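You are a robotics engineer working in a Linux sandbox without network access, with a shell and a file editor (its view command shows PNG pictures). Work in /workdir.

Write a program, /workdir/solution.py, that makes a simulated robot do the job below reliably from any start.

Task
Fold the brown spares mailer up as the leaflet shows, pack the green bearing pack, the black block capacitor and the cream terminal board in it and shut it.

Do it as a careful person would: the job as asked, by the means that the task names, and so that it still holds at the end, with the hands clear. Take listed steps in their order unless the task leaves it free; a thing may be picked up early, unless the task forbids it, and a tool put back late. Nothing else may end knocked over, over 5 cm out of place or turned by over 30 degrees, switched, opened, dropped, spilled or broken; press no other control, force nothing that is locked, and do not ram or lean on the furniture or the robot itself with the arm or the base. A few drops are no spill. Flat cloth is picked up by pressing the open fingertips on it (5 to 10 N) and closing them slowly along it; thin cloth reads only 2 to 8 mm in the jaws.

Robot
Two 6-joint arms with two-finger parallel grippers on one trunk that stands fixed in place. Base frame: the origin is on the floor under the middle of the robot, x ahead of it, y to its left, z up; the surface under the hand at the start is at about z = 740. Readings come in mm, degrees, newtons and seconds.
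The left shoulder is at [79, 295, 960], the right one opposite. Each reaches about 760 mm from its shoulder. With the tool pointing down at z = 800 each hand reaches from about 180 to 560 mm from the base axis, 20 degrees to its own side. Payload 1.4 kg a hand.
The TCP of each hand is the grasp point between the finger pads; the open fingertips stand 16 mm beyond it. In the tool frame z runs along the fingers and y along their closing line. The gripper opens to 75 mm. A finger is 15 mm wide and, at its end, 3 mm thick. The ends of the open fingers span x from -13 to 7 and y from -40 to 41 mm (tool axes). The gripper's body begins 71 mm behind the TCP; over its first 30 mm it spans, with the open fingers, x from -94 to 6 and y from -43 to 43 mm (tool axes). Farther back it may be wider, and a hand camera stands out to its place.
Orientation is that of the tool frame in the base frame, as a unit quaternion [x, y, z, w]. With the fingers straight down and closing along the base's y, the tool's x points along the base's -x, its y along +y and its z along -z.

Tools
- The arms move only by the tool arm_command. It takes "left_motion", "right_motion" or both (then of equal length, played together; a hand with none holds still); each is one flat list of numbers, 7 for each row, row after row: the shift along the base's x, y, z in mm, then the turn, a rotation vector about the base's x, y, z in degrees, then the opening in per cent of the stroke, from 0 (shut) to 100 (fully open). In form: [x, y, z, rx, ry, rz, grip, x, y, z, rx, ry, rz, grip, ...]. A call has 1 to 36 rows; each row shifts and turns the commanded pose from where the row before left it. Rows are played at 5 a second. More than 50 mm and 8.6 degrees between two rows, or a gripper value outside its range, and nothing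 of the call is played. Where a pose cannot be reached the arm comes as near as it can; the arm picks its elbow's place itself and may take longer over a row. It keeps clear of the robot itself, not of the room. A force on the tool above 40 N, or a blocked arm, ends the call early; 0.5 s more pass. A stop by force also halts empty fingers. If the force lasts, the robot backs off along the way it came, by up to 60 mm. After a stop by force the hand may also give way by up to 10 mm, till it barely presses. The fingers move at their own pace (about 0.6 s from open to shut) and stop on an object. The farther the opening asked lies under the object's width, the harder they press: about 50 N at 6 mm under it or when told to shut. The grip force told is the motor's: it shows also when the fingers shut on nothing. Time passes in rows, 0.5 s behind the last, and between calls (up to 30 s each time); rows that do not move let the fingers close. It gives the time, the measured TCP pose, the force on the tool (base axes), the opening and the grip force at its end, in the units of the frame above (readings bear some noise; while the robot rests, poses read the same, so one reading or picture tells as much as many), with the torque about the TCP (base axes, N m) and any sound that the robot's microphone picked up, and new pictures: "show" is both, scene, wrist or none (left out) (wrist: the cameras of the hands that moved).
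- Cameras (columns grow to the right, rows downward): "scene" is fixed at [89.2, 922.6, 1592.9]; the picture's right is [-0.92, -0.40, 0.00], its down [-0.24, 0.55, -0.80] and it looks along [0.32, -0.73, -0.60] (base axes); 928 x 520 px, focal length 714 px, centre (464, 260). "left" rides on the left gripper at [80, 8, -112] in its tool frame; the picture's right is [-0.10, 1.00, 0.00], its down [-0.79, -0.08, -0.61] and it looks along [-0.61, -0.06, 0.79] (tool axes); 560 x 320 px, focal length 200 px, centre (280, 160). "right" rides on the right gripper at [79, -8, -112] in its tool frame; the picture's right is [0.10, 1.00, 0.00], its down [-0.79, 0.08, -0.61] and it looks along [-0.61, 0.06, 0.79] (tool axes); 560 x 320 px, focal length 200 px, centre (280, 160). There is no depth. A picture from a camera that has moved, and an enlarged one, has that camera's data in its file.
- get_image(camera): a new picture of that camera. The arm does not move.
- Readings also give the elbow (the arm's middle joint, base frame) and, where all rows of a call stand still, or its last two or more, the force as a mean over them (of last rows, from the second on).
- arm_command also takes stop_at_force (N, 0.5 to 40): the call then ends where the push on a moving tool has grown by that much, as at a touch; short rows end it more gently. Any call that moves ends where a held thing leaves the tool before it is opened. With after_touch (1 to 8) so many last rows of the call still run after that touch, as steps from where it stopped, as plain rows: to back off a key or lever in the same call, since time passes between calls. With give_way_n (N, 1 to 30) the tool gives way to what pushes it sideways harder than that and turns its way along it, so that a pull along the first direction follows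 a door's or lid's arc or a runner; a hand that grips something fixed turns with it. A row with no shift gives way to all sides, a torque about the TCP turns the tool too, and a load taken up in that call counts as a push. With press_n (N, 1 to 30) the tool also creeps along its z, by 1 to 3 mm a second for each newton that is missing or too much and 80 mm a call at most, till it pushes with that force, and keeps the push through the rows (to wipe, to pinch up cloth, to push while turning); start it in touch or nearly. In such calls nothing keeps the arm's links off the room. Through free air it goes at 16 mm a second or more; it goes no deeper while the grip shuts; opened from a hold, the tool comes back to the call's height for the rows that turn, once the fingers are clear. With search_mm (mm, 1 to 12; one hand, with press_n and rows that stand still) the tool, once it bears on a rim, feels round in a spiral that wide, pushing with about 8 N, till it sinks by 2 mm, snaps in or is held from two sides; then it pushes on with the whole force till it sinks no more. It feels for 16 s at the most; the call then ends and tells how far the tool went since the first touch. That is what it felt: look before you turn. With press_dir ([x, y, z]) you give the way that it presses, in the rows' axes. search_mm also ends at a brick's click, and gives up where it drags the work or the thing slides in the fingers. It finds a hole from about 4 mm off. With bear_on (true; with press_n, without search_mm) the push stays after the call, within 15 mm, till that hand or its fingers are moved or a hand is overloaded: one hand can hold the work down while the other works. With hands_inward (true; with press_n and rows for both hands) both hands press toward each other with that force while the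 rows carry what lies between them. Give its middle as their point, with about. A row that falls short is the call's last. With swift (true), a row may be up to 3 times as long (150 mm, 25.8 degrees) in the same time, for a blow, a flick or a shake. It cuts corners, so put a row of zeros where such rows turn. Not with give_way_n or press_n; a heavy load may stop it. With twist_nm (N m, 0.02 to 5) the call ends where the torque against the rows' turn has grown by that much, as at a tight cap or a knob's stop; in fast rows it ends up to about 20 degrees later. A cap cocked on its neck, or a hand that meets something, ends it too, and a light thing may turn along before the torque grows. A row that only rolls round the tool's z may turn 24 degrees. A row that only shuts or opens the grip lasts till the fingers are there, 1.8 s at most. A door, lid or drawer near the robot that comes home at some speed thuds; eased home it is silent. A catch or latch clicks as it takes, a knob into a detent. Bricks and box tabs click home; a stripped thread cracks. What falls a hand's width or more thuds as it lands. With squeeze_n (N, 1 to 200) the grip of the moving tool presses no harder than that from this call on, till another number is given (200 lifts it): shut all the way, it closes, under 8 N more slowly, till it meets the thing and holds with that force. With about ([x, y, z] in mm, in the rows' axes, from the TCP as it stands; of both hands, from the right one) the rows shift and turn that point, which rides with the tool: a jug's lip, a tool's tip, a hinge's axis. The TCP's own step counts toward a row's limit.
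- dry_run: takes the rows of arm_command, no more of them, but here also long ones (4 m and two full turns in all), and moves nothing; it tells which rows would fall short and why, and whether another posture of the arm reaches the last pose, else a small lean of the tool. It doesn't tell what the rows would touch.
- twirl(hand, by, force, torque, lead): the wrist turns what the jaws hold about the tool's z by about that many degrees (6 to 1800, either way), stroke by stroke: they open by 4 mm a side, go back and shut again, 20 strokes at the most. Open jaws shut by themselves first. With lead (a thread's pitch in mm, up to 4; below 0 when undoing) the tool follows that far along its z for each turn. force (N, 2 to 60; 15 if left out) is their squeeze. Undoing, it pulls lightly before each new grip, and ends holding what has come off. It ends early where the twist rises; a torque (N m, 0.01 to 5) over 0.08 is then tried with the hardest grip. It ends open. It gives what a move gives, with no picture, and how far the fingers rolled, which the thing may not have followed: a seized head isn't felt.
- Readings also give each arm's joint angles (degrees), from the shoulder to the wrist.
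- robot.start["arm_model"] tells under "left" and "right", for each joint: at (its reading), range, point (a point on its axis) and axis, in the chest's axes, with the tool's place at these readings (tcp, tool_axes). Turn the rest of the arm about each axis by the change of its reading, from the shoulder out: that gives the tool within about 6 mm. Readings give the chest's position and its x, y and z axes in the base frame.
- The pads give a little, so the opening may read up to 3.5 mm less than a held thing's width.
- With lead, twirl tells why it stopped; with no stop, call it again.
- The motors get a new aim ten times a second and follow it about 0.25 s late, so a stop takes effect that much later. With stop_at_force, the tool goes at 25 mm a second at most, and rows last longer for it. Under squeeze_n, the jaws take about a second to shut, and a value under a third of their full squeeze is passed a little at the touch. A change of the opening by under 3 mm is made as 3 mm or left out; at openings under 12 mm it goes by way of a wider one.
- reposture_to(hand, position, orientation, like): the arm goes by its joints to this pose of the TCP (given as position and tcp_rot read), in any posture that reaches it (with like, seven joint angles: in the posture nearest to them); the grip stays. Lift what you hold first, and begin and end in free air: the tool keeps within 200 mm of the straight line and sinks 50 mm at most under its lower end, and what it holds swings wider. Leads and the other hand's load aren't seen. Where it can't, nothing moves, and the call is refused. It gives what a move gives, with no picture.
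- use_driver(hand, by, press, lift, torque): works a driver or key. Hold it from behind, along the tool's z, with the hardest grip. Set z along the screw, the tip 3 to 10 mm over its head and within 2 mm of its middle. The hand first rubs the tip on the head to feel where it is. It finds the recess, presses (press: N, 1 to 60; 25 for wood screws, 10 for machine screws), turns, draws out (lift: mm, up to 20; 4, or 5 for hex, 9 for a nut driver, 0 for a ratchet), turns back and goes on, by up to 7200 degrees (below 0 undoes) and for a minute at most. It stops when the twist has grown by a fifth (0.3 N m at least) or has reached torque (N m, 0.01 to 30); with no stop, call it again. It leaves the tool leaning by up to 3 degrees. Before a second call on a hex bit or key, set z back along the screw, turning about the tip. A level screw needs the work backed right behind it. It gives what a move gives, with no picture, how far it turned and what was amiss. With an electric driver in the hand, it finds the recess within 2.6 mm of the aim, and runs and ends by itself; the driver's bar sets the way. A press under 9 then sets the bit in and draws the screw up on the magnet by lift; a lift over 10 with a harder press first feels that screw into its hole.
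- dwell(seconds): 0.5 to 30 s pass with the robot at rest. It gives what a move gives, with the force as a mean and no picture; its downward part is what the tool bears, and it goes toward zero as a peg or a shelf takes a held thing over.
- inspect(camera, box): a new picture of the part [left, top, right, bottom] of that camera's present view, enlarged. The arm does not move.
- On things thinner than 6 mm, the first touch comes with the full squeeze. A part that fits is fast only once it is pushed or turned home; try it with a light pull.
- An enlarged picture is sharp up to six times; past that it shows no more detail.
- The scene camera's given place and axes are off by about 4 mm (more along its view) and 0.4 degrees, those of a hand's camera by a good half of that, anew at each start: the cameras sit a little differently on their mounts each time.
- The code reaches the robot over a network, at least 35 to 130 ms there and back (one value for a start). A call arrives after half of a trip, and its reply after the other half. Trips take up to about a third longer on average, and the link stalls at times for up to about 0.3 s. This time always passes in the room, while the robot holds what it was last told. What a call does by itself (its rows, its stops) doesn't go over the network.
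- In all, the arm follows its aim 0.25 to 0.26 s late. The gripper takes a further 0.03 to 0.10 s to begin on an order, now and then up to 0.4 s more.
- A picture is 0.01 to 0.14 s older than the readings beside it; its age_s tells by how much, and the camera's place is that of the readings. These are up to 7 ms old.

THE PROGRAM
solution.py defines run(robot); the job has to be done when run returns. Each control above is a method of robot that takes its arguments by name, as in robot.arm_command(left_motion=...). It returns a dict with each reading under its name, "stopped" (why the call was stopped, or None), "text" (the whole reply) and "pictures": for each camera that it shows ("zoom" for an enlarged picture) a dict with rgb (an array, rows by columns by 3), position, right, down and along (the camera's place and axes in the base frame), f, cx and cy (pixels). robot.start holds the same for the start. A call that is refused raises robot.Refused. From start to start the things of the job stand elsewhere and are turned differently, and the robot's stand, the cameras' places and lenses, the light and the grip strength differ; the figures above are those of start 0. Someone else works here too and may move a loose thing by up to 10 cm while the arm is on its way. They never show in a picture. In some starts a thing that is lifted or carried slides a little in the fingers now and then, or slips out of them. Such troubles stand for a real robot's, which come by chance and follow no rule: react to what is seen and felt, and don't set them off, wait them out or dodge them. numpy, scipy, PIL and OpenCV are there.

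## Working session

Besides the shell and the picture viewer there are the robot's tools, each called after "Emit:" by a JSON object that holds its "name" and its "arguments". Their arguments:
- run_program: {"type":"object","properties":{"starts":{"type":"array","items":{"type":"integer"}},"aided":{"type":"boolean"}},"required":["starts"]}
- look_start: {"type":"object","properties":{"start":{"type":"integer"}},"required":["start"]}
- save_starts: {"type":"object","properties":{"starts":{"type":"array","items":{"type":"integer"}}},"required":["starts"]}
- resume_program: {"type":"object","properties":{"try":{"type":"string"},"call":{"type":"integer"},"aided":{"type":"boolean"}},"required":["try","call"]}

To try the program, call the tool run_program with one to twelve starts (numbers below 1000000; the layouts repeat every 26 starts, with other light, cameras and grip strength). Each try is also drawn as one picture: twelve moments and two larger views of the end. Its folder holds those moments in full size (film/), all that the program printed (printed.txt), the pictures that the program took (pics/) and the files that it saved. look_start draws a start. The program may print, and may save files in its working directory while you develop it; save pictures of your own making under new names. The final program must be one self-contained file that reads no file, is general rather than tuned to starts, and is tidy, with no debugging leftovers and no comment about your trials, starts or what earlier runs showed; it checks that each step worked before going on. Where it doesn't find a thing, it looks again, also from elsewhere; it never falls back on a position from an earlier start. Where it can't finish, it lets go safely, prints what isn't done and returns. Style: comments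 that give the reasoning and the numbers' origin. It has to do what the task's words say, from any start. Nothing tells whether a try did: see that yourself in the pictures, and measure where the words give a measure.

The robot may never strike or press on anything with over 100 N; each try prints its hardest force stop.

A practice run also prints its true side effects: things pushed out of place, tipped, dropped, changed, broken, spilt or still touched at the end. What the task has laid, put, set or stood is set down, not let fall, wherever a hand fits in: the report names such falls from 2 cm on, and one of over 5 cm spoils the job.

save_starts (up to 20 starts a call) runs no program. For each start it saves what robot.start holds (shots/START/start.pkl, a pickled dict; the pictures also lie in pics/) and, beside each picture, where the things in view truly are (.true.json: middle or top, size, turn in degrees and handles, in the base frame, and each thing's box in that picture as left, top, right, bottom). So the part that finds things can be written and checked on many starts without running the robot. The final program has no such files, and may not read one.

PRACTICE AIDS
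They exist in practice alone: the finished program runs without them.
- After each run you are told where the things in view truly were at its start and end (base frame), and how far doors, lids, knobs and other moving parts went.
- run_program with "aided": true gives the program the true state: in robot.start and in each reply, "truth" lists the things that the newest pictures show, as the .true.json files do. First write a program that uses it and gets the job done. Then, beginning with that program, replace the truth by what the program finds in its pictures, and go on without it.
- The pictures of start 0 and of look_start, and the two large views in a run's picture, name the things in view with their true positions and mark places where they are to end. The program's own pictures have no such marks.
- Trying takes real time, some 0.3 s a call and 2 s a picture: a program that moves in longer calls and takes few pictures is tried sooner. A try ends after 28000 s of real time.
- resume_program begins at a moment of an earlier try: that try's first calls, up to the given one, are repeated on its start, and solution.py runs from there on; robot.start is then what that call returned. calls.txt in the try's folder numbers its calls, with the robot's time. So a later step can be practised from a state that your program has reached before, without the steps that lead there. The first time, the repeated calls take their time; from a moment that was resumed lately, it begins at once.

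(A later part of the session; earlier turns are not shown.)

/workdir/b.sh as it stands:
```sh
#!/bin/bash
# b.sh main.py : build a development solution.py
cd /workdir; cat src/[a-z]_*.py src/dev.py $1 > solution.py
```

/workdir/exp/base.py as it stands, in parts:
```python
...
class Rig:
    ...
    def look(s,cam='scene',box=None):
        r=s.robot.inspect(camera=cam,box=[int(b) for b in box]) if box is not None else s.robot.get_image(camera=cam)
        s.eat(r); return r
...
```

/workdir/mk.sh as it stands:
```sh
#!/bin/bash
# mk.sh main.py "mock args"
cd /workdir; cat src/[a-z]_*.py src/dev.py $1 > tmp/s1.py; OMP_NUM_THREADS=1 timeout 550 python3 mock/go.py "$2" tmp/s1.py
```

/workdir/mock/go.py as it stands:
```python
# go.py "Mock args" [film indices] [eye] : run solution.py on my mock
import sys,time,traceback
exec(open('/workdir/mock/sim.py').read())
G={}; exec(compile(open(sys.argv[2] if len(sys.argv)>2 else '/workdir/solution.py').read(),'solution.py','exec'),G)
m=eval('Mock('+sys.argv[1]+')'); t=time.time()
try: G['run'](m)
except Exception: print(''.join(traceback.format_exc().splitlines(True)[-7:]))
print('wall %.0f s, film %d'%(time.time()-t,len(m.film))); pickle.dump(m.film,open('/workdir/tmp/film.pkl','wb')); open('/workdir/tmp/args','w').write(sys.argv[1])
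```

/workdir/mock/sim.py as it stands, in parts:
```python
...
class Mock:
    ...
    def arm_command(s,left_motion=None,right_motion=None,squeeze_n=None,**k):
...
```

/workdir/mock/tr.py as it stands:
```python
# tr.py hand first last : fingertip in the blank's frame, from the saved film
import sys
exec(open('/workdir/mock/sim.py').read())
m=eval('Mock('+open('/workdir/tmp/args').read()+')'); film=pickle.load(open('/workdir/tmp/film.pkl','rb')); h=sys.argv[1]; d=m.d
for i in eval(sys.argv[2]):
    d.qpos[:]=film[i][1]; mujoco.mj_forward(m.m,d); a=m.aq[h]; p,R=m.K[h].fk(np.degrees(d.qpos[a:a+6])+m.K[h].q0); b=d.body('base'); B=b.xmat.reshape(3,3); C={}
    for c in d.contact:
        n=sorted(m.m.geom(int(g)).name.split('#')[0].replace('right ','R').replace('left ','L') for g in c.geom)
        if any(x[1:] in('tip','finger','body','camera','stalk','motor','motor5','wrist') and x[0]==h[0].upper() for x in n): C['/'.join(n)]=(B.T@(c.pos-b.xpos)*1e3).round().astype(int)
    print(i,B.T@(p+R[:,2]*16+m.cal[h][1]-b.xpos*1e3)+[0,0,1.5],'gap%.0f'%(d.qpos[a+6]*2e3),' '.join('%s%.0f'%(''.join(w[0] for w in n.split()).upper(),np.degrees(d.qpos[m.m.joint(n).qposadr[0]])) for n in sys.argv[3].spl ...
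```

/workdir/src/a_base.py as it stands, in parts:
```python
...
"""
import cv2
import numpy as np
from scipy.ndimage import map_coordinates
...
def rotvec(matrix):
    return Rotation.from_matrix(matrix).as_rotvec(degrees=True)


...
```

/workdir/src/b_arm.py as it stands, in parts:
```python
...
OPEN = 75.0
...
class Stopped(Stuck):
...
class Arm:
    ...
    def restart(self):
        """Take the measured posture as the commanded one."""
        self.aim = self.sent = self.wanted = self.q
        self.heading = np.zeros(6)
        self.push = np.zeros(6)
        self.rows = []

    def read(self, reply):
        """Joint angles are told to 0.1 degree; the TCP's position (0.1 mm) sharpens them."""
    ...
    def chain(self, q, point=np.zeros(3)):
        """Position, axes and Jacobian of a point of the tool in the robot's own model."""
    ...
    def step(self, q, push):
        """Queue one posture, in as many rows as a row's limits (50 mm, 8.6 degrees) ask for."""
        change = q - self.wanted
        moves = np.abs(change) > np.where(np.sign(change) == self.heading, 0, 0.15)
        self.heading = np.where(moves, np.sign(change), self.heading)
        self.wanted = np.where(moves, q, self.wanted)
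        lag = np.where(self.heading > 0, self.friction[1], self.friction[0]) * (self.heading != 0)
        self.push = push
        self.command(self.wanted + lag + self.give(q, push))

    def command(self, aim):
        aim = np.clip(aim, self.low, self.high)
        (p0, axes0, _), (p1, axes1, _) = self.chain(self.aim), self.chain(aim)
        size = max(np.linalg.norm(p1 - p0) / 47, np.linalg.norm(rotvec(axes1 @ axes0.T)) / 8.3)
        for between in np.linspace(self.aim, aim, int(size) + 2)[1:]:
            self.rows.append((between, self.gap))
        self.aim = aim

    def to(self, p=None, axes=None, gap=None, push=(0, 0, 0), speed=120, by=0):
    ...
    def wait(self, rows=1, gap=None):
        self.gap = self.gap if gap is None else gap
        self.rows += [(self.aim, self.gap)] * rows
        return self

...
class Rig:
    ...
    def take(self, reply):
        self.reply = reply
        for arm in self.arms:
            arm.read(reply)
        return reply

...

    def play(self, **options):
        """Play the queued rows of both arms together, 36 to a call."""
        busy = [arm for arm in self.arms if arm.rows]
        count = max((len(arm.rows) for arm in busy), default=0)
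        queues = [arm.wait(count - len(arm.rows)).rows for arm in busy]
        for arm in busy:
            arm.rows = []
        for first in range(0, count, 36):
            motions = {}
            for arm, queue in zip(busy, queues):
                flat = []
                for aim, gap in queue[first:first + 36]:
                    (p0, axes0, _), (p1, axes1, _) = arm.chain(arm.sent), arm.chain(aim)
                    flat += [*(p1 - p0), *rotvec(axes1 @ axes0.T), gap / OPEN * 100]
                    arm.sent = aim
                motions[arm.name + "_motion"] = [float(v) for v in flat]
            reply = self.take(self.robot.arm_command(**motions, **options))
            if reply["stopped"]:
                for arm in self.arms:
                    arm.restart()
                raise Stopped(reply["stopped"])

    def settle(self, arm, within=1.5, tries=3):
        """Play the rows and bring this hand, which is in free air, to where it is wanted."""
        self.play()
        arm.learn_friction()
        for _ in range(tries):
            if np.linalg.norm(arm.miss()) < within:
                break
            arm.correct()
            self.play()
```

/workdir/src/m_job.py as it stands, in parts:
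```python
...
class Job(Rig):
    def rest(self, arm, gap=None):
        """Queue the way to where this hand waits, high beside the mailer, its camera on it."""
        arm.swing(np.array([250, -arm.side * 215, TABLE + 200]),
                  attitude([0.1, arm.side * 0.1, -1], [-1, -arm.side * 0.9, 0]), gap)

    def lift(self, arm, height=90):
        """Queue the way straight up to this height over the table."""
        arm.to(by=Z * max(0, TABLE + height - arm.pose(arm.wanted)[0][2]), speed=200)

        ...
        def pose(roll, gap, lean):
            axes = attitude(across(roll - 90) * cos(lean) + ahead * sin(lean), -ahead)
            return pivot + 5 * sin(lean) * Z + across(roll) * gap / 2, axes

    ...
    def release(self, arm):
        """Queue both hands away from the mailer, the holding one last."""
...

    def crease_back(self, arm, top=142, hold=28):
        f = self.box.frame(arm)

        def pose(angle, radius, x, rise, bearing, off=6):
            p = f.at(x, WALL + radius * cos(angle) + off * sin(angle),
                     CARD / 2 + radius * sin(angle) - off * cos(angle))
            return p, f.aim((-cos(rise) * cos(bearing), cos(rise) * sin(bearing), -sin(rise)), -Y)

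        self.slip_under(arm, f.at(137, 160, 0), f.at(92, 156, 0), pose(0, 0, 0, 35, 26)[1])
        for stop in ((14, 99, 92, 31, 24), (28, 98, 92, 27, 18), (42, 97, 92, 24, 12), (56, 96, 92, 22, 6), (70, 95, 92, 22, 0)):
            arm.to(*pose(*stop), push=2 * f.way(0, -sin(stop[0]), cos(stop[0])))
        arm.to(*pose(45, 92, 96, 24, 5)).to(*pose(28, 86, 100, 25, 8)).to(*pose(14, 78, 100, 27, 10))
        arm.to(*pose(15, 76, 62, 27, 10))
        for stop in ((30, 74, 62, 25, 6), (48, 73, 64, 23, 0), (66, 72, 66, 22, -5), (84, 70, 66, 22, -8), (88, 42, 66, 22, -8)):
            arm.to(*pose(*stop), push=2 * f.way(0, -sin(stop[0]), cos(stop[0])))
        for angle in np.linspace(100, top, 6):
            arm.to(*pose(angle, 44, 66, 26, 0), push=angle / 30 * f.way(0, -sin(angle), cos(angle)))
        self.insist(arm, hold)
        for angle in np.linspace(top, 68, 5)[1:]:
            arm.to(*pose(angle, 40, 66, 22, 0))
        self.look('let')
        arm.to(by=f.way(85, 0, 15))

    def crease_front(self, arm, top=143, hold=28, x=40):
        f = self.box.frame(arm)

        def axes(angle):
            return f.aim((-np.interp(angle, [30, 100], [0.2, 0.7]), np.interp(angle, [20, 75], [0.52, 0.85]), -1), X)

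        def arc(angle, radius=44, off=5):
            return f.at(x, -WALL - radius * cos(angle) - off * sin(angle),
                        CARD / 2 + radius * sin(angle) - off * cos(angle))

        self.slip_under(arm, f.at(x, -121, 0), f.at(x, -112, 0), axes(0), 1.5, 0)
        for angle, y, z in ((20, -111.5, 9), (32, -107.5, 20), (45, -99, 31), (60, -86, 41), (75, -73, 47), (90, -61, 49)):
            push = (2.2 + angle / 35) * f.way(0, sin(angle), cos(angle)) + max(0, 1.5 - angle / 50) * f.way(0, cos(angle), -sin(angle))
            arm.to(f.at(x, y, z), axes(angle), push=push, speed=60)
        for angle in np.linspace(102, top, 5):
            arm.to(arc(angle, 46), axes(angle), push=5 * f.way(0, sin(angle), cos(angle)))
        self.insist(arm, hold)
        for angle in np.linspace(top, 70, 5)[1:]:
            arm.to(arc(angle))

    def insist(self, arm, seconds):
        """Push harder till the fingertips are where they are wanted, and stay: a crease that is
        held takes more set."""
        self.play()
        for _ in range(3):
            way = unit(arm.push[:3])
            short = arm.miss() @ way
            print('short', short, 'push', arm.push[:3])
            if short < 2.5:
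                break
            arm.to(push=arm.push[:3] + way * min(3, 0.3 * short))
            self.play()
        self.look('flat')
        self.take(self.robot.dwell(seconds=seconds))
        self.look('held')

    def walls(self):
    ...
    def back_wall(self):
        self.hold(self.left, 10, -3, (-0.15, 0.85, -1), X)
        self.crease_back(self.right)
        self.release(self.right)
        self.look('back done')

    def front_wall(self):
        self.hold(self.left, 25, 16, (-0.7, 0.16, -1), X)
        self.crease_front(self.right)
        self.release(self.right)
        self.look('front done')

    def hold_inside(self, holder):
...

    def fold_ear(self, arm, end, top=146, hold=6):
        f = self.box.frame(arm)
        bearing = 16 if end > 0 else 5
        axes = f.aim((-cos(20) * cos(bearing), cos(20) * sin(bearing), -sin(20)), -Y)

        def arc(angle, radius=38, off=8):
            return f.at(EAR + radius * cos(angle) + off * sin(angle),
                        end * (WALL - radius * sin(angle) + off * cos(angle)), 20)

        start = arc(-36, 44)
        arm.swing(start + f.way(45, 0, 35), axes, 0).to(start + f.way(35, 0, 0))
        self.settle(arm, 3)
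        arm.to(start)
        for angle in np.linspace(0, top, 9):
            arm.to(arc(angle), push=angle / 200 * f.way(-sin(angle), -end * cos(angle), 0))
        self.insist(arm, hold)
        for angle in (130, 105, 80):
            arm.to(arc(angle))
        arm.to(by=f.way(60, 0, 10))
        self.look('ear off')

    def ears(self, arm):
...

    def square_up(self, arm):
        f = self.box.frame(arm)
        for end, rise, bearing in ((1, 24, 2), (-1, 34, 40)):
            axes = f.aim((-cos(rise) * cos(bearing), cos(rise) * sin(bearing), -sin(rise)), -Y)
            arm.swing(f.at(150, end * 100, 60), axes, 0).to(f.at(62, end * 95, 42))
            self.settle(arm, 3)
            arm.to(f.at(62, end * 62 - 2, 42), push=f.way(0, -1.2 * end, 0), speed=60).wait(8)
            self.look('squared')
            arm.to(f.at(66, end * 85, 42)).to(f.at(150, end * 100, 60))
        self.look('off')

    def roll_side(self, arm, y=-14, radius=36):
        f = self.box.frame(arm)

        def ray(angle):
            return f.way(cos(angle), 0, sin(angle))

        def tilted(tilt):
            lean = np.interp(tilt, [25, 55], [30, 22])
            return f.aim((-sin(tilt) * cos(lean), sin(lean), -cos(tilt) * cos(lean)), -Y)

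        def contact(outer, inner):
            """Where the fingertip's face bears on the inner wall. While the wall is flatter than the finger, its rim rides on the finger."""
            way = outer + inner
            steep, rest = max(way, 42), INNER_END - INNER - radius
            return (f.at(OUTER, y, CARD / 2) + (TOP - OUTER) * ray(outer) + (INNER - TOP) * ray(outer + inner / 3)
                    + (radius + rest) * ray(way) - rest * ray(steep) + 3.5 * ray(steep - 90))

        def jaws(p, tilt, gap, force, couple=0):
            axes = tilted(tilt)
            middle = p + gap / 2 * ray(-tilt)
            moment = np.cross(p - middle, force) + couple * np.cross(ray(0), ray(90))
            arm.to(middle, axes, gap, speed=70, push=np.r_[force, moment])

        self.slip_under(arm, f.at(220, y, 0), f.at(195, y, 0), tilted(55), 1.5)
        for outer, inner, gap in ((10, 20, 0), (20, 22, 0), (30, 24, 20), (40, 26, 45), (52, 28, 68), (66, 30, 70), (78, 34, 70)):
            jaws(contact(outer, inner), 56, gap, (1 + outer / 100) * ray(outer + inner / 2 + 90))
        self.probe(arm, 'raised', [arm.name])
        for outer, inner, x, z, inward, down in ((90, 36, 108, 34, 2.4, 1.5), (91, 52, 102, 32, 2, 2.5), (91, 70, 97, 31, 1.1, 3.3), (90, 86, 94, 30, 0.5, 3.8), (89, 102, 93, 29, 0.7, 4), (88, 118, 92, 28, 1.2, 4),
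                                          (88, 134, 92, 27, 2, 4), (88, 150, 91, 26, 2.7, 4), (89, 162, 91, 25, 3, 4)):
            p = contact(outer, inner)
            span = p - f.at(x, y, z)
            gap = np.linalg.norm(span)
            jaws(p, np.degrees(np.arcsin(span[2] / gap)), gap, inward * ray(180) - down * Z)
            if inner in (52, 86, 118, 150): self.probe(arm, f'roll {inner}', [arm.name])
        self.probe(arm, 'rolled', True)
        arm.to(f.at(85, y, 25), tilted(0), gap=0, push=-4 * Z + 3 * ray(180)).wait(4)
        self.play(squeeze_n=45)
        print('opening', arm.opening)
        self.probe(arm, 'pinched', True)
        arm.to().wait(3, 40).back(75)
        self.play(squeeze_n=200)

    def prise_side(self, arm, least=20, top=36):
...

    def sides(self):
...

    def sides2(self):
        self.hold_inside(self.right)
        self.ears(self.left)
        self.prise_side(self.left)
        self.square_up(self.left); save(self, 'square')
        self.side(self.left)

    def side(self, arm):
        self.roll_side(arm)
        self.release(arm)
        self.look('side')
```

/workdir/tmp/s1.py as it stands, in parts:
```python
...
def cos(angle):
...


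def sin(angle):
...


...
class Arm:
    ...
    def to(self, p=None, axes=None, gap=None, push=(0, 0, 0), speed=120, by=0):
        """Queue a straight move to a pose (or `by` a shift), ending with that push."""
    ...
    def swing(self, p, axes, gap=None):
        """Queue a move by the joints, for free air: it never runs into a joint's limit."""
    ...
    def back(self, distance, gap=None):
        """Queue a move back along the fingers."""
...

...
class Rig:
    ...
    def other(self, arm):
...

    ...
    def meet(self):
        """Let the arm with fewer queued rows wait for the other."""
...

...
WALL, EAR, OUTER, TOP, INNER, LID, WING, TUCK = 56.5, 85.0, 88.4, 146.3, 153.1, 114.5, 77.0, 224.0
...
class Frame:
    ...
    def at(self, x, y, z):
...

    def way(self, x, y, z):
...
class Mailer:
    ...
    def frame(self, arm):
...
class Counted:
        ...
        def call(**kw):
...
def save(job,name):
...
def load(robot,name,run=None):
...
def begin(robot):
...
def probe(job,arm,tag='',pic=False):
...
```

```bash
cd /workdir; python3 - <<'E'
s=open('src/b_arm.py').read()
a=s.index("    def play(self, **options):"); b=s.index("    def settle(")
s=s[:a]+'''    def play(self, **options):
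        """Play the queued rows of both arms together, 36 to a call.

        Card that slides between the open jaws counts as a held thing lost. Such a stop drops
        the commanded poses of both arms, so they are taken up again and the rest is played.
        """
        while busy := [arm for arm in self.arms if arm.rows]:
            count = min(36, max(len(arm.rows) for arm in busy))
            motions = {arm.name + "_motion": arm.motion(count) for arm in busy}
            stop = self.take(self.robot.arm_command(**motions, **options))["stopped"]
            if stop and "left the tool" not in stop:
                for arm in self.arms:
                    arm.restart()
                raise Stopped(stop)
            row = re.search(r"row (\\d+)", stop or "")
            for arm in self.arms:
                del arm.rows[:int(row[1]) - 1 if row else count]
                if stop:
                    arm.resume()

'''+s[b:]
s=s.replace('''    def command(self, aim):
        aim = np.clip(aim, self.low, self.high)
        (p0, axes0, _), (p1, axes1, _) = self.chain(self.aim), self.chain(aim)
        size = max(np.linalg.norm(p1 - p0) / 47, np.linalg.norm(rotvec(axes1 @ axes0.T)) / 8.3)
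        for between in np.linspace(self.aim, aim, int(size) + 2)[1:]:
            self.rows.append((between, self.gap))
        self.aim = aim
''','''    def split(self, first, last, gap):
        """The rows from one aim to the next, within a row's limits of 50 mm and 8.6 degrees."""
        (p0, axes0, _), (p1, axes1, _) = self.chain(first), self.chain(last)
        size = max(np.linalg.norm(p1 - p0) / 46, np.linalg.norm(rotvec(axes1 @ axes0.T)) / 8)
        return [(between, gap) for between in np.linspace(first, last, int(size) + 2)[1:]]

    def command(self, aim):
        aim = np.clip(aim, self.low, self.high)
        self.rows += self.split(self.aim, aim, self.gap)
        self.aim = aim

    def motion(self, count):
        """The next rows in the robot's form: shifts and turns from the last commanded pose."""
        flat = []
        for aim, gap in self.wait(count - len(self.rows)).rows[:count]:
            (p0, axes0, _), (p1, axes1, _) = self.chain(self.sent), self.chain(aim)
            flat += [*(p1 - p0), *rotvec(axes1 @ axes0.T), gap / OPEN * 100]
            self.sent = aim
        return [float(v) for v in flat]

    def resume(self):
        """Lead from the measured posture back to the queued rows."""
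        self.sent = self.q
        self.rows[:1] = self.split(self.q, *(self.rows or [(self.aim, self.gap)])[0])
''')
s=s.replace('''        """Queue one posture, in as many rows as a row's limits (50 mm, 8.6 degrees) ask for."""''','''        """Queue one posture; a joint that moves is led by its friction."""''')
open('src/b_arm.py','w').write(s)
s=open('src/a_base.py').read()
s=s.replace('import cv2\n','import re\n\nimport cv2\n')
open('src/a_base.py','w').write(s)
s=open('src/m_job.py').read()
s=s.replace("            if inner in (52, 86, 118, 150): self.probe(arm, f'roll {inner}', [arm.name])\n","")
s=s.replace("        self.probe(arm, 'raised', [arm.name])\n","")
open('src/m_job.py','w').write(s)
E
cat > t/a.py <<'E'
def run(robot):
    job=load(robot,'sq','041_start18')
    job.side(job.right); save(job,'s1')
    job.hold_inside(job.right); job.prise_side(job.left); job.side(job.left); save(job,'s2')
E
./b.sh t/a.py
```

```text
(no output)
```

Emit:
{"name": "resume_program", "arguments": {"try": "041_start18", "call": 138, "aided": true}}

```text
start 18: the program ran to its end; ended at 337 s after 47 calls; force stops 0; side effects: none; picture: runs/042_start18/film.png
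truly, at the start (base frame, mm): brown spares mailer middle [469.0, -72.0, 741.0], turned -87.0 degrees; green bearing pack middle [523.0, 262.0, 749.0], turned -70.0 degrees; brown spares mailer inside top [473.0, -72.0, 743.0], turned -87.0 degrees; black block capacitor middle [696.0, 104.0, 750.0], turned 13.0 degrees; cream terminal board middle [407.0, -386.0, 751.0], turned -152.0 degrees; brown spares mailer right front ear middle [391.0, -186.0, 741.0], turned to -0.0 degrees (shut 90.0, open 0.0); brown spares mailer front wall middle [384.0, -76.0, 741.0], turned to 0.0 degrees (shut 90.0, open 0.0); brown spares mailer right outer wall middle [475.0, -189.0, 741.0], turned to -0.0 degrees (shut 90.0, open 0.0); brown spares mailer left front ear middle [380.0, 33.0, 741.0], turned to -0.0 degrees (shut 90.0, open 0.0); brown spares mailer right wall top middle [477.0, -222.0, 741.0], turned to 0.0 degrees (shut 90.0, open 0.0); brown spares mailer right inner wall middle [478.0, -254.0, 741.0], turned to 0.0 degrees (shut 90.0, open 0.0); brown spares mailer left outer wall middle [463.0, 45.0, 741.0], turned to -0.0 degrees (shut 90.0, open 0.0); brown spares mailer right back ear middle [559.0, -178.0, 741.0], turned to 0.0 degrees (shut 90.0, open 0.0); brown spares mailer back wall middle [555.0, -68.0, 741.0], turned to -0.0 degrees (shut 90.0, open 0.0); brown spares mailer left wall top middle [462.0, 78.0, 741.0], turned to 0.0 degrees (shut 90.0, open 0.0); brown spares mailer left inner wall middle [460.0, 109.0, 741.0], turned to 0.0 degrees (shut 90.0, open 0.0)
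truly, at the end (base frame, mm): brown spares mailer middle [418.0, -5.0, 741.0], turned -86.0 degrees; green bearing pack middle [523.0, 263.0, 749.0], turned -70.0 degrees; black block capacitor middle [697.0, 124.0, 750.0], turned -4.0 degrees; cream terminal board middle [407.0, -386.0, 751.0], turned -152.0 degrees; brown spares mailer left inner wall middle [410.0, 98.0, 808.0], turned to 64.3 degrees (shut 90.0, open 0.0); brown spares mailer left wall top middle [408.0, 121.0, 789.0], turned to 31.9 degrees (shut 90.0, open 0.0); brown spares mailer right inner wall middle [426.0, -112.0, 807.0], turned to 59.4 degrees (shut 90.0, open 0.0); brown spares mailer right wall top middle [428.0, -134.0, 786.0], turned to 37.7 degrees (shut 90.0, open 0.0); brown spares mailer right front ear middle [388.0, -95.0, 773.0], turned to 83.9 degrees (shut 90.0, open 0.0); brown spares mailer left front ear middle [375.0, 79.0, 773.0], turned to 84.6 degrees (shut 90.0, open 0.0); brown spares mailer left outer wall middle [409.0, 102.0, 764.0], turned to 49.6 degrees (shut 90.0, open 0.0); brown spares mailer right outer wall middle [426.0, -114.0, 762.0], turned to 45.1 degrees (shut 90.0, open 0.0); brown spares mailer left lid wing middle [490.0, 99.0, 853.0], turned to 0.1 degrees (shut 90.0, open 0.0); brown spares mailer right lid wing middle [498.0, -96.0, 855.0], turned to 18.7 degrees (shut 90.0, open 0.0); brown spares mailer front wall middle [357.0, -10.0, 770.0], turned to 81.1 degrees (shut 90.0, open 0.0); brown spares mailer left back ear middle [447.0, 85.0, 773.0], turned to 84.8 degrees (shut 90.0, open 0.0)
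truly, parts that move: brown spares mailer right front ear turns from 90 (shut) to 0 (open) degrees: -0 at the start, -0 to 90.5 on the way, 83.9 at the end; brown spares mailer front wall turns from 90 (shut) to 0 (open) degrees: 0 at the start, 0 to 92.4 on the way, 81.1 at the end; brown spares mailer right outer wall turns from 90 (shut) to 0 (open) degrees: -0 at the start, -0.1 to 90 on the way, 45.1 at the end; brown spares mailer left front ear turns from 90 (shut) to 0 (open) degrees: -0 at the start, -0 to 95.1 on the way, 84.6 at the end; brown spares mailer right wall top turns from 90 (shut) to 0 (open) degrees: 0 at the start, -0.1 to 69.6 on the way, 37.7 at the end; brown spares mailer right inner wall turns from 90 (shut) to 0 (open) degrees: 0 at the start, 0 to 110.4 on the way, 59.4 at the end; brown spares mailer left outer wall turns from 90 (shut) to 0 (open) degrees: -0 at the start, -0.1 to 91 on the way, 49.6 at the end; brown spares mailer right back ear turns from 90 (shut) to 0 (open) degrees: 0 at the start, 0 to 91.5 on the way, 87.5 at the end
felt -2.2219826738866586
hover miss [ 2.2 -1.5 -0.5]
[under] c147 t278 box(417,-4,-86,tilt0) BW81 FW83 LBE85 LFE84 RBE88 RFE84 RIW17 ROW2 RWT2
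under miss [ 1.9 -1.6 -3.1]
[rolled] c150 t284 box(417,-4,-86,tilt0) RBE90 RFE89 RIW92 ROW89 RWT69
      r tip [ 78.4 -15.4  29.3] miss [ 1.6  1.4 -1.5] F [-3.4  1.5 -6.4] read [-4.3  4.5 -5.5] dq [-0.2  0.2  0.3 -0.9  0.3  0.1]
opening 8.8
[pinched] c153 t286 box(417,-4,-86,tilt0) RIW110
      r tip [ 82.9 -15.   27. ] miss [ 2.1  1.  -2. ] F [-2.9  1.  -5.1] read [-6.5  5.5 -5.5] dq [ 0.   0.3  0.3 -0.7  0.8  0.2]
[side] c156 t294 box(417,-5,-86,tilt0) RFE84 RIW59 RLW19 ROW50 RWT38
CHECKPOINT s1 call 156
lean 20
gap 65.1 miss [ 2.  -4.6  1.8]
[rolled] c163 t306 box(417,-4,-86,tilt0) BW84 LFE95 LIW9 RBE88 RIW71 ROW45
gap 46.5
[prised] c165 t310 box(417,-4,-86,tilt0) BW81 FW80 LFE85 RWT42
felt -4.4587218795018675
hover miss [-1.5 -0.4 -0.4]
[under] c176 t322 box(417,-5,-85,tilt0) LIW12
under miss [-3.4 -6.5  1.4]
[rolled] c179 t328 box(418,-5,-85,tilt0) LBE94 LFE94 LIW98 LOW91 LWT60
      l tip [ 77.7 -20.5  34.1] miss [ 3.6  7.  -6.3] F [ -4.3   3.5 -10.1] read [ -8.1   7.5 -12.2] dq [-0.2  1.5 -0.5 -1.2  1.7  0.3]
opening 8.0
[pinched] c182 t330 box(418,-5,-86,tilt0) LBE90 LFE90 LIW120
      l tip [ 82.6 -21.1  27.5] miss [ 3.5  6.2 -2.5] F [-3.   2.4 -7.2] read [-8.3  6.3 -9.1] dq [-0.4  0.6  0.2 -1.6  1.  -0.6]
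[side] c185 t337 box(418,-5,-86,tilt0) LFE85 LIW64 LOW50 LWT32 RIW59 RWT38
CHECKPOINT s2 call 185
```

```bash
cd /workdir
python3 - <<'E'
s=open('src/m_job.py').read()
s=s.replace("def crease_back(self, arm, top=142, hold=28):","def crease_back(self, arm, top=140, hold=8):")
s=s.replace("def crease_front(self, arm, top=143, hold=28, x=40):","def crease_front(self, arm, top=148, hold=9, x=40):")
s=s.replace("def fold_ear(self, arm, end, top=146, hold=6):","def fold_ear(self, arm, end, top=155, hold=5):")
s=s.replace("        self.look('let')\n","")
a=s.index("    def square_up("); b=s.index("    def roll_side(")
s=s[:a]+'''    def prop(self, arm, end):
        f = self.box.frame(arm)
        rise, bearing = (24, 2) if end > 0 else (34, 40)
        axes = f.aim((-cos(rise) * cos(bearing), cos(rise) * sin(bearing), -sin(rise)), -Y)
        arm.swing(f.at(165, 0, 85), axes, 0).to(f.at(165, end * 95, 60)).to(f.at(62, end * 90, 42))
        self.settle(arm, 3)
        arm.to(f.at(62, end * 63 - 1, 42), push=f.way(0, -1.2 * end, 0), speed=60).wait(2)

    def unprop(self, arm, end):
        f = self.box.frame(arm)
        arm.to(f.at(66, end * 85, 42)).to(f.at(165, end * 95, 70))

'''+s[b:]
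s=s.replace("""(INNER - TOP) * ray(outer + inner / 3)""","""(INNER - TOP) * ray(outer + np.interp(inner, [0, 50, 120, 180], [0, 16, 70, 105]))""")
s=s.replace("""            jaws(p, np.degrees(np.arcsin(span[2] / gap)), gap, inward * ray(180) - down * Z)
""","""            jaws(p, np.degrees(np.arcsin(span[2] / gap)), gap, inward * ray(180) - down * Z)
            if inner == 86:
                self.meet()
                holder = self.other(arm)
                holder.to().back(95)
                self.prop(holder, 1)
                self.look('propped'); save(self, 'prop')
            if inner in (118, 150): self.probe(arm, f'roll {inner}', True)
""")
s=s.replace("arm.to(f.at(85, y, 25), tilted(0)","arm.to(f.at(85, y, 21), tilted(0)")
s=s.replace("(88, 134, 92, 27, 2, 4), (88, 150, 91, 26, 2.7, 4), (89, 162, 91, 25, 3, 4))","(88, 134, 92, 27, 1.8, 4.5), (88, 150, 91, 25, 2.2, 5), (89, 162, 91, 23, 2.5, 5))")
s=s.replace("push=-4 * Z + 3 * ray(180)).wait(4)","push=-5 * Z + 2 * ray(180)).wait(4)")
s=s.replace("self.square_up(self.left); save(self, 'square')","self.prop(self.left, -1)\n        self.unprop(self.left, -1)\n        self.look('square'); save(self, 'square')")
s=s.replace("""        self.roll_side(arm)
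        self.release(arm)
""","""        self.roll_side(arm)
        self.unprop(self.other(arm), 1)
        self.lift(self.other(arm), 150)
        self.lift(arm, 130)
        for hand in self.arms:
            self.rest(hand)
""")
open('src/m_job.py','w').write(s)
E
cat > t/c.py <<'E'
def run(robot):
    job=begin(robot); job.rest(job.left); job.rest(job.right); job.play(); job.hold_inside(job.right); job.prop(job.left,-1); job.unprop(job.left,-1); job.side(job.left)
E
./mk.sh t/c.py "blank=(416,-4,-85),edge=330,angles={'front wall':87,'back wall':75,'lid':-3,'right lid wing':18,**{s+e:84 for s in('left ','right ') for e in('front ear','back ear')},'left inner wall':11,'right inner wall':11}" | cut -c1-330
```

```text
felt 0.27994227143488937
hover miss [0.5 0.5 0.1]
[under] c11 t18 box(416,-4,-85,tilt0) BW73 FW87 LBE84 LFE84 LIW14 LOW4 LWT3 lid-3 RBE84 RFE84 RIW11 RLW18
      f74 hits: base/Rtip 16, front wall/Ltip 3, Lcamera/stand 44, Linner wall/Ltip 1, Ltip/table 5
under miss [ 2.1  3.6 -1.5]
[propped] c14 t30 box(416,-5,-86,tilt0) BW91 LBE89 LFE89 LIW28 LOW82 LWT68
      f129 hits: back wall/Rtip 2, base/Rtip 27, Linner wall/Ltip 5, Rbody/Rlid wing 0
CHECKPOINT prop call 14
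[roll 118] c15 t32 box(415,-6,-86,tilt0) LIW46 LWT77
      f134 hits: back wall/Rfinger 1, back wall/Rtip 1, Linner wall/Ltip 8, Louter wall/Ltip 9
      l tip [ 73.  -18.3  35.9] miss [-0.1  3.8  2.8] F [ 0.2 -0.5 -2. ] read [0. 0. 0.] dq [-0.3 -0.2 -0.1 -0.5 -0.1 -0.1]
[roll 150] c16 t33 box(414,-6,-87,tilt0) BW89 LIW64 LOW88 LWT86
      f138 hits: back wall/Rfinger 2, back wall/Rtip 1, Linner wall/Ltip 6, Louter wall/Ltip 6
      l tip [ 76.4 -18.5  26.7] miss [1.8 3.8 1.4] F [-1.5  0.5 -4.9] read [0. 0. 0.] dq [-0.3 -0.1 -0.1 -0.3  0.4  0.1]
[rolled] c17 t33 box(414,-7,-87,tilt0) LIW67 LWT92
      f140 hits: back wall/Rtip 1, Linner wall/Ltip 3, Louter wall/Ltip 10
      l tip [ 78.8 -18.6  23.9] miss [3.  4.  0.6] F [-1.9  0.9 -5.7] read [0. 0. 0.] dq [-0.4  0.  -0.  -0.3  0.7  0. ]
opening 9.0
[pinched] c18 t35 box(414,-12,-86,tilt1) LIW113 LOW90 LWT67
      f147 hits: back wall/Rtip 2, Lfinger/Linner wall 29, Lfinger/Louter wall 45, Linner wall/Ltip 52, Louter wall/Ltip 46
      l tip [ 85.6 -18.5  23.3] miss [ 7.4  5.3 -2.3] F [-1.6  2.7 -9.5] read [0. 0. 0.] dq [-0.7  0.4  0.3 -0.7  1.2  0.3]
    s.seen=set()
  File "solution.py", line 443, in lift
    arm.to(by=Z * max(0, TABLE + height - arm.pose(arm.wanted)[0][2]), speed=200)
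    ~~~~~~^^^^^^^^^^^^^^^^^^^^^^^^^^^^^^^^^^^^^^^^^^^^^^^^^^^^^^^^^^^^^^^^^^^^^^^
  File "solution.py", line 220, in to
    raise OutOfReach(f"the {self.name} hand can't reach {np.round(p)}")
OutOfReach: the right hand can't reach [ 523. -163.  890.]

wall 15 s, film 158
```

```bash
cd /workdir; python3 - <<'E'
s=open('src/m_job.py').read()
s=s.replace("""        rise, bearing = (24, 2) if end > 0 else (34, 40)
        axes = f.aim((-cos(rise) * cos(bearing), cos(rise) * sin(bearing), -sin(rise)), -Y)
""","""        axes = f.aim((-2.2, 0.1, -1), -Y) if end > 0 else f.aim((-1, 0.5, -1), X - Y)
""")
s=s.replace("        self.lift(self.other(arm), 150)\n","")
open('src/m_job.py','w').write(s)
E
./mk.sh t/c.py "blank=(416,-4,-85),edge=330,angles={'front wall':87,'back wall':75,'lid':-3,'right lid wing':18,**{s+e:84 for s in('left ','right ') for e in('front ear','back ear')},'left inner wall':11,'right inner wall':11}" | cut -c1-330;  python3 mock/tr.py left "range(132,156)" "left outer wall,left wall top,left inner wall" | cut -c1-200
```

```text
felt 0.22866043361039923
hover miss [ 0.   0.1 -0.5]
[under] c6 t15 box(416,-4,-85,tilt0) BW73 FW87 LBE84 LFE84 LIW14 LOW3 LWT3 lid-3 RBE84 RFE84 RIW11 RLW18
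      f63 hits: base/Rtip 16, front wall/Ltip 3, Linner wall/Ltip 1, Ltip/table 4
under miss [ 1.5  2.2 -1. ]
[propped] c9 t27 box(416,-5,-86,tilt0) BW91 LBE89 LFE89 LIW29 LOW82 LWT69
      f118 hits: back wall/Rtip 2, base/Rtip 26, Linner wall/Ltip 3
CHECKPOINT prop call 9
[roll 118] c10 t28 box(415,-6,-86,tilt0) LIW43 LOW84 LWT79
      f123 hits: back wall/Rtip 1, Linner wall/Ltip 7, Louter wall/Ltip 7
      l tip [ 73.1 -16.9  36.2] miss [-0.7  2.4  2.5] F [-0.5 -0.2 -3.2] read [0. 0. 0.] dq [-0.1 -0.2 -0.1 -0.3 -0.1  0. ]
[roll 150] c11 t29 box(415,-6,-87,tilt0) LIW62 LOW88 LWT87
      f127 hits: back wall/Rfinger 1, Linner wall/Ltip 5, Louter wall/Ltip 7
      l tip [ 76.4 -16.8  27.6] miss [1.4 1.9 0.5] F [-1.6  0.2 -4.8] read [0. 0. 0.] dq [-0.1 -0.  -0.  -0.1  0.4  0.1]
[rolled] c12 t30 box(414,-7,-87,tilt0) BW89 LIW64 LWT94
      f129 hits: back wall/Rfinger 1, Linner wall/Ltip 6, Louter wall/Ltip 5
      l tip [ 78.9 -16.8  24.9] miss [ 2.5  2.  -0.3] F [-2.   0.6 -5.5] read [0. 0. 0.] dq [-0.2  0.1  0.  -0.2  0.5  0. ]
opening 9.3
[pinched] c13 t31 box(414,-9,-87,tilt0) LIW97 LOW90 LWT83
      f136 hits: back wall/Rfinger 3, Lfinger/Linner wall 43, Lfinger/Louter wall 38, Linner wall/Ltip 53, Louter wall/Ltip 46
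      l tip [ 85.2 -16.9  23.6] miss [ 4.2  2.7 -2.6] F [-2.   2.2 -9. ] read [0. 0. 0.] dq [-0.4  0.3  0.4 -0.7  0.7  0.9]
[side] c15 t38 box(414,-9,-87,tilt0) LIW95
      f165 hits: back wall/Rfinger 1, Lfinger/Linner wall 43, Lfinger/Louter wall 34, Linner wall/Ltip 29, Louter wall/Ltip 25
wall 13 s, film 166
132 [-80.4 -16.8  24.7] gap20 LOW89 LWT90 LIW74 Louter wall/Ltip[-90 -21  20] Lfinger/Louter wall[-91 -37  47] Linner wall/Ltip[-70 -21  21]
133 [-81.6 -16.8  24.8] gap17 LOW89 LWT79 LIW89 Louter wall/Ltip[-90 -21  21] Lfinger/Louter wall[-90 -37  48] Linner wall/Ltip[-72 -21  21]
134 [-85.4 -16.9  24.6] gap9 LOW90 LWT70 LIW110 Louter wall/Ltip[-90 -37  48] Lfinger/Louter wall[-90 -42  58] Linner wall/Ltip[-81 -10  27] Lfinger/Linner wall[-81 -14  60]
135 [-85.5 -16.9  23.9] gap9 LOW90 LWT79 LIW101 Louter wall/Ltip[-90 -17  58] Lfinger/Louter wall[-90 -17  58] Linner wall/Ltip[-81  -5  59] Lfinger/Linner wall[-81 -43  59]
136 [-85.3 -16.9  23.6] gap9 LOW90 LWT83 LIW97 Louter wall/Ltip[-90 -21  20] Lfinger/Louter wall[-90 -16  58] Linner wall/Ltip[-80  -5  59] Lfinger/Linner wall[-80 -36  47]
137 [-85.3 -16.8  23.6] gap9 LOW90 LWT83 LIW97 Louter wall/Ltip[-90  -5  58] Lfinger/Louter wall[-90 -16  58] Linner wall/Ltip[-80 -10  26] Lfinger/Linner wall[-80 -36  47]
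138 [-85.5 -16.8  23.6] gap9 LOW90 LWT83 LIW97 Louter wall/Ltip[-90 -16  58] Lfinger/Louter wall[-90 -16  58] Linner wall/Ltip[-81  -5  59] Lfinger/Linner wall[-81 -43  59]
139 [-86.5 -16.6  22.3] gap25 LOW90 LWT84 LIW95 
140 [-87.3 -16.5  21.6] gap40 LOW90 LWT84 LIW95 
141 [-87.4 -16.5  21.6] gap40 LOW90 LWT84 LIW95 
142 [-89.2 -20.5  26.4] gap40 LOW90 LWT84 LIW95 
143 [-88.8 -28.6  44.5] gap40 LOW90 LWT84 LIW95 
144 [-88.  -37.4  61.3] gap40 LOW90 LWT84 LIW95 
145 [-87.5 -46.6  77.7] gap40 LOW90 LWT84 LIW95 
146 [-87.8 -51.7  85.9] gap40 LOW90 LWT84 LIW95 
147 [-89.3 -53.3  96. ] gap40 LOW90 LWT84 LIW95 
148 [-85.7 -49.5 120.6] gap40 LOW90 LWT84 LIW95 
149 [-92.7 -53.5 131.8] gap40 LOW90 LWT84 LIW95 
150 [-103.6  -58.1  137.1] gap40 LOW90 LWT84 LIW95 
151 [-120.8  -66.7  143.1] gap40 LOW90 LWT84 LIW95 
152 [-141.   -77.4  152. ] gap40 LOW90 LWT84 LIW95 
153 [-160.7  -89.2  161. ] gap40 LOW90 LWT84 LIW95 
154 [-179.1 -101.7  170.1] gap40 LOW90 LWT84 LIW95 
155 [-196.2 -114.8  179. ] gap40 LOW90 LWT84 LIW95 
```

```bash
cd /workdir; python3 - <<'E'
s=open('src/m_job.py').read()
s=s.replace("(89, 102, 93, 29, 0.7, 4), (88, 118, 92, 28, 1.2, 4),","(89, 102, 93, 29, 0.5, 4), (88, 118, 92, 28, 0.8, 4.5),")
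s=s.replace("(88, 134, 92, 27, 1.8, 4.5), (88, 150, 91, 25, 2.2, 5), (89, 162, 91, 23, 2.5, 5))","(88, 134, 92, 27, 1.2, 5), (88, 150, 91, 25, 1.5, 5), (89, 162, 91, 23, 1.5, 5))")
s=s.replace("push=-5 * Z + 2 * ray(180)).wait(4)","push=-5 * Z + ray(180)).wait(4)")
s=s.replace("""        self.look('held')
""","""        if seconds > 6: self.look('held')
""").replace("        self.look('ear off')\n","")
open('src/m_job.py','w').write(s)
E
cat > t/a.py <<'E'
def run(robot):
    job=load(robot,'prised','035_start18')
    job.back_wall(); save(job,'back'); job.front_wall(); save(job,'walls'); job.sides(); save(job,'s1')
    job.hold_inside(job.left); job.side(job.right); save(job,'s2')
E
./b.sh t/a.py
```

```text
(no output)
```

Emit:
{"name": "resume_program", "arguments": {"try": "035_start18", "call": 37, "aided": true}}

```text
start 18: the program ran to its end; ended at 328 s after 139 calls; force stops 0; side effects: none; picture: runs/043_start18/film.png
truly, at the start (base frame, mm): brown spares mailer middle [469.0, -72.0, 741.0], turned -87.0 degrees; green bearing pack middle [523.0, 262.0, 749.0], turned -70.0 degrees; brown spares mailer inside top [473.0, -72.0, 743.0], turned -87.0 degrees; black block capacitor middle [696.0, 104.0, 750.0], turned 13.0 degrees; cream terminal board middle [407.0, -386.0, 751.0], turned -152.0 degrees; brown spares mailer right front ear middle [391.0, -186.0, 741.0], turned to -0.0 degrees (shut 90.0, open 0.0); brown spares mailer front wall middle [384.0, -76.0, 741.0], turned to 0.0 degrees (shut 90.0, open 0.0); brown spares mailer right outer wall middle [475.0, -189.0, 741.0], turned to -0.0 degrees (shut 90.0, open 0.0); brown spares mailer left front ear middle [380.0, 33.0, 741.0], turned to -0.0 degrees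 (shut 90.0, open 0.0); brown spares mailer right wall top middle [477.0, -222.0, 741.0], turned to 0.0 degrees (shut 90.0, open 0.0); brown spares mailer right inner wall middle [478.0, -254.0, 741.0], turned to 0.0 degrees (shut 90.0, open 0.0); brown spares mailer left outer wall middle [463.0, 45.0, 741.0], turned to -0.0 degrees (shut 90.0, open 0.0); brown spares mailer right back ear middle [559.0, -178.0, 741.0], turned to 0.0 degrees (shut 90.0, open 0.0); brown spares mailer back wall middle [555.0, -68.0, 741.0], turned to -0.0 degrees (shut 90.0, open 0.0); brown spares mailer left wall top middle [462.0, 78.0, 741.0], turned to 0.0 degrees (shut 90.0, open 0.0); brown spares mailer left inner wall middle [460.0, 109.0, 741.0], turned to 0.0 degrees (shut 90.0, open 0.0)
truly, at the end (base frame, mm): brown spares mailer middle [369.0, -47.0, 741.0], turned -84.0 degrees; green bearing pack middle [523.0, 263.0, 749.0], turned -70.0 degrees; brown spares mailer inside top [373.0, -47.0, 743.0], turned -84.0 degrees; black block capacitor middle [697.0, 124.0, 750.0], turned -4.0 degrees; cream terminal board middle [407.0, -386.0, 751.0], turned -152.0 degrees; brown spares mailer right inner wall middle [380.0, -149.0, 811.0], turned to 35.0 degrees (shut 90.0, open 0.0); brown spares mailer right wall top middle [382.0, -171.0, 789.0], turned to 54.6 degrees (shut 90.0, open 0.0); brown spares mailer right front ear middle [345.0, -138.0, 771.0], turned to 83.2 degrees (shut 90.0, open 0.0); brown spares mailer left inner wall middle [354.0, 86.0, 806.0], turned to 26.9 degrees (shut 90.0, open 0.0); brown spares mailer right lid wing middle [451.0, -136.0, 855.0], turned to 15.2 degrees (shut 90.0, open 0.0); brown spares mailer right outer wall middle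 [381.0, -154.0, 764.0], turned to 49.9 degrees (shut 90.0, open 0.0); brown spares mailer left wall top middle [354.0, 91.0, 775.0], turned to 43.7 degrees (shut 90.0, open 0.0); brown spares mailer front wall middle [311.0, -54.0, 770.0], turned to 86.0 degrees (shut 90.0, open 0.0); brown spares mailer right back ear middle [415.0, -129.0, 773.0], turned to 86.0 degrees (shut 90.0, open 0.0); brown spares mailer left lid wing middle [434.0, 59.0, 854.0], turned to 1.4 degrees (shut 90.0, open 0.0); brown spares mailer left front ear middle [326.0, 35.0, 771.0], turned to 85.4 degrees (shut 90.0, open 0.0)
truly, parts that move: brown spares mailer right front ear turns from 90 (shut) to 0 (open) degrees: -0 at the start, -36.9 to 143.2 on the way, 83.2 at the end; brown spares mailer front wall turns from 90 (shut) to 0 (open) degrees: 0 at the start, 0 to 149 on the way, 86 at the end; brown spares mailer right outer wall turns from 90 (shut) to 0 (open) degrees: -0 at the start, -0.1 to 90.3 on the way, 49.9 at the end; brown spares mailer left front ear turns from 90 (shut) to 0 (open) degrees: -0 at the start, -36.9 to 151.1 on the way, 85.4 at the end; brown spares mailer right wall top turns from 90 (shut) to 0 (open) degrees: 0 at the start, -0.2 to 97.8 on the way, 54.6 at the end; brown spares mailer right inner wall turns from 90 (shut) to 0 (open) degrees: 0 at the start, 0 to 65.9 on the way, 35 at the end; brown spares mailer left outer wall turns from 90 (shut) to 0 (open) degrees: -0 at the start, -0.1 to 90.3 on the way, 30.9 at the end; brown spares mailer right back ear turns from 90 (shut) to 0 (open) degrees: 0 at the start, -5.3 to 148.2 on the way, 86 at the end
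] c105 t219 box(417,-4,-86,tilt0) FW79 LBE85 LFE150
lean 20
gap 64.0 miss [-0.3 -2.9  1.6]
[rolled] c114 t238 box(417,-4,-86,tilt0) BW72 LBE92 LFE91 LIW37 LWT4
gap 52.1
[prised] c116 t242 box(417,-4,-86,tilt0) LBE85 LFE86 LIW13 LWT0
[square] c120 t251 box(417,-4,-86,tilt0) FW89
CHECKPOINT square call 120
felt -4.554064374368467
hover miss [ 1.3  1.7 -1.9]
[under] c128 t260 box(417,-4,-86,tilt0) LIW17 LOW3 LWT2
under miss [ 2.7  2.2 -1.8]
[propped] c132 t273 box(416,-4,-87,tilt0) BW91 LBE90 LFE90 LIW37 LOW90 LWT52
CHECKPOINT prop call 132
[roll 118] c135 t274 box(415,-5,-87,tilt0) LWT83
      l tip [ 72.9 -19.2  36.1] miss [-1.1  6.   2.7] F [-0.6  0.6 -5.4] read [-1.3 -0.2  2.2] dq [-0.1  0.2 -0.8 -0.1  0.4  0.1]
[roll 150] c138 t276 box(415,-9,-87,tilt0) LIW54 LWT98
      l tip [ 77.  -19.2  25. ] miss [4.  6.1 3.1] F [ 0.3 -0.2 -3. ] read [-3.5  3.6 -4.3] dq [-0.2 -0.2 -0.4  0.4  1.7  0.2]
[rolled] c141 t278 box(415,-10,-87,tilt0) LIW62
      l tip [ 78.7 -20.4  21.1] miss [6.2 7.4 3.4] F [ 0.4  0.2 -2.8] read [-4.3  4.  -4.9] dq [-0.3 -0.3 -0.2  0.1  2.1 -0. ]
opening 21.3
[pinched] c144 t280 box(416,-10,-87,tilt0) LIW65 LWT96
      l tip [ 78.5 -19.7  21.9] miss [12.2  5.5 -0.9] F [ 2.2 -1.2  2.1] read [-7.4  4.6 -7.3] dq [ 0.2  0.6 -0.7  1.3  4.5 -0.5]
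[side] c147 t287 box(394,-8,-84,tilt0) LBE85 LFE86 LIW35 LOW51 LWT55
CHECKPOINT s1 call 147
felt -1.9647406689668414
hover miss [ 1.7 -0.3 -0.2]
[under] c156 t299 box(394,-8,-84,tilt0) BW80 LIW43 LOW42 LWT70 RIW17 ROW3 RWT3
under miss [ 3.3 -2.9 -4.4]
[propped] c161 t312 box(392,-8,-82,tilt0) BW89 FW86 LIW26 LLW3 LOW29 RBE90 RFE90 RIW42 ROW90 RWT50
CHECKPOINT prop call 161
[roll 118] c164 t314 box(392,-7,-82,tilt0) RIW43 RWT80
      r tip [ 71.1 -21.1  35.8] miss [0.8 6.5 2.9] F [ 0.2  0.3 -3.3] read [-0.5  0.2  2.4] dq [-0.3 -0.  -0.2 -1.2  0.1 -0.2]
[roll 150] c167 t316 box(389,-2,-81,tilt0) RIW58 RWT98
      r tip [ 76.8 -23.9  20.4] miss [ 5.3 10.   7.7] F [ 0.8 -0.2 -1.9] read [-2.3  2.9 -3.9] dq [-0.4 -1.  -0.1 -0.6  1.8 -0.4]
[rolled] c170 t318 box(388,-2,-81,tilt0) RIW63
      r tip [ 77.6 -23.3  19.4] miss [ 7.7 10.2  5.2] F [ 0.9  0.2 -2.5] read [-3.   5.3 -5.7] dq [-0.4 -0.5 -0.4 -0.4  2.5 -0.8]
opening 22.0
[pinched] c173 t320 box(389,-2,-81,tilt0) RIW66 RWT96
      r tip [ 77.6 -23.6  20. ] miss [13.3  9.1  1. ] F [ 2.   0.6 -1.3] read [-6.4  6.7 -9.9] dq [ 0.2  0.4 -0.3 -0.5  5.1 -1.5]
[side] c176 t327 box(369,-47,-84,tilt0) LWT44 RBE86 RFE83 RIW35 RLW15 ROW50 RWT55
CHECKPOINT s2 call 176
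```

```bash
cd /workdir; head -c 2500 runs/043_start18/printed.txt | cut -c1-200; ./zm.py 43 3 "(0,0,1,1)" 138 141 144; cp tmp/m.png tmp/m1.png; ./zm.py 43 2 "(0,0,1,1)" 120 132 147 176
```

```text
felt -2.201343609250313
hover miss [1.5 1.1 1.4]
[under] c48 t90 box(412,-6,-89,tilt0) FW15 RLW35
under miss [1.1 2.  2.2]
short 8.875573823332477 push [-3.  -0.1 -3.6]
short 5.152232992369987 push [-4.7 -0.1 -5.6]
short 3.9504482301284165 push [-5.7 -0.1 -6.8]
[flat] c53 t99 box(415,-3,-86,tilt0) BW137 LBE-4 lid-14 RBE-4 RLW18
[held] c55 t108 box(415,-3,-86,tilt0) LBE-5 RBE-5
  !! 56 the left forearm leant on something, up to 5 N
[back done] c57 t115 box(415,-3,-86,tilt0) 
CHECKPOINT back call 57
felt -4.134258651587549
hover miss [ 0.4 -0.8  0.7]
[under] c66 t126 box(415,-3,-86,tilt0) BW79 LBE-1 lid-1
under miss [-1.3 -3.6 -1.4]
short 3.864707098738194 push [ 2.6  0.2 -4.2]
short 1.081130144435287 push [ 3.3  0.2 -5.2]
[flat] c69 t131 box(415,-3,-86,tilt0) FW147 LFE-28 RBE1 RFE-28
[held] c71 t141 box(416,-3,-86,tilt0) FW149 LFE-37 RFE-37
[front done] c73 t147 box(416,-4,-86,tilt0) FW88 LFE-18 RFE-18
CHECKPOINT walls call 73
short -2.034225312354858 push [0.7 0.4 0. ]
[flat] c77 t156 box(416,-4,-86,tilt0) BW70 RBE146
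short 1.8585371966690452 push [-0.7  0.3  0. ]
[flat] c81 t168 box(416,-4,-86,tilt0) FW81 RBE86 RFE143
lean 20
gap 63.7 miss [-0.4  0.2  2.5]
[rolled] c90 t187 box(416,-4,-86,tilt0) RBE91 RFE89 RIW36 RWT4
gap 52.1
[prised] c92 t191 box(416,-4,-86,tilt0) RBE86 RFE83 RIW12 RWT-0
[ears] c94 t196 box(416,-4,-86,tilt0) 
CHECKPOINT ears1 call 94
short -2.0014175714486475 push [ 0.7 -0.3  0. ]
[flat] c99 t205 box(416,-4,-86,tilt0) LBE146
short -3.6582019471765057 push [-0.7 -0.4  0. ]
[flat] c105 t219 box(417,-4,-86,tilt0) FW79 LBE85 LFE150
lean 20
gap 64.0 miss [-0.3 -2.9  1.6]
[rolled] c114 t238 box(417,-4,-86,tilt0) BW72 LBE92 LFE91 LIW37 LWT4
gap 52.1
[prised] c116 t242 box(417,-4,-86,tilt0) LBE85 LFE86 LIW13 LWT0
[square] c120 t251 box(417,-4,-86,tilt0) FW89
CHECKPOINT square call 120
felt -4.554064374368467
hover miss [ 1.3  1.7 -1.9]
[under] c128 t260 box(417,-4,-86,tilt0) LIW17 LOW3 LWT2
under miss [ 2.7  2.2 -1.8]
[propped] c132 t273 box(416,-4,-87,tilt0) BW91 LBE90 LFE90 LIW37 LOW90 LWT52
CHECKPOINT prop call 132
[roll 118] c135 t274 box(415,-5,-87,tilt0) LWT83
      l tip [ 72.9 -19.2  36.1] miss [-1.1  6.   2.7] F [-0.6  0.6 -5.4] read [-1.3 -0.2  2.2] dq [-0.1  0.2 -0.8 -0.1  0.4  0.1]
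[roll 150] c138 t276 box(415,-9,-87,tilt0) LIW54 LWT98
      l tip [ 77.  -19.2  25. ] miss [4.  6.1 3.1] F [ 0.3 -0.2 -3. ] read [-3.5  3.6 -4.3] dq [-0.2 -0.2 -0.4  0.4  1.7  0.2]
[rolled] c141 t278 box(415,-10,-87,tilt0) LIW62
      l tip [ 78.7 -20.4 
```

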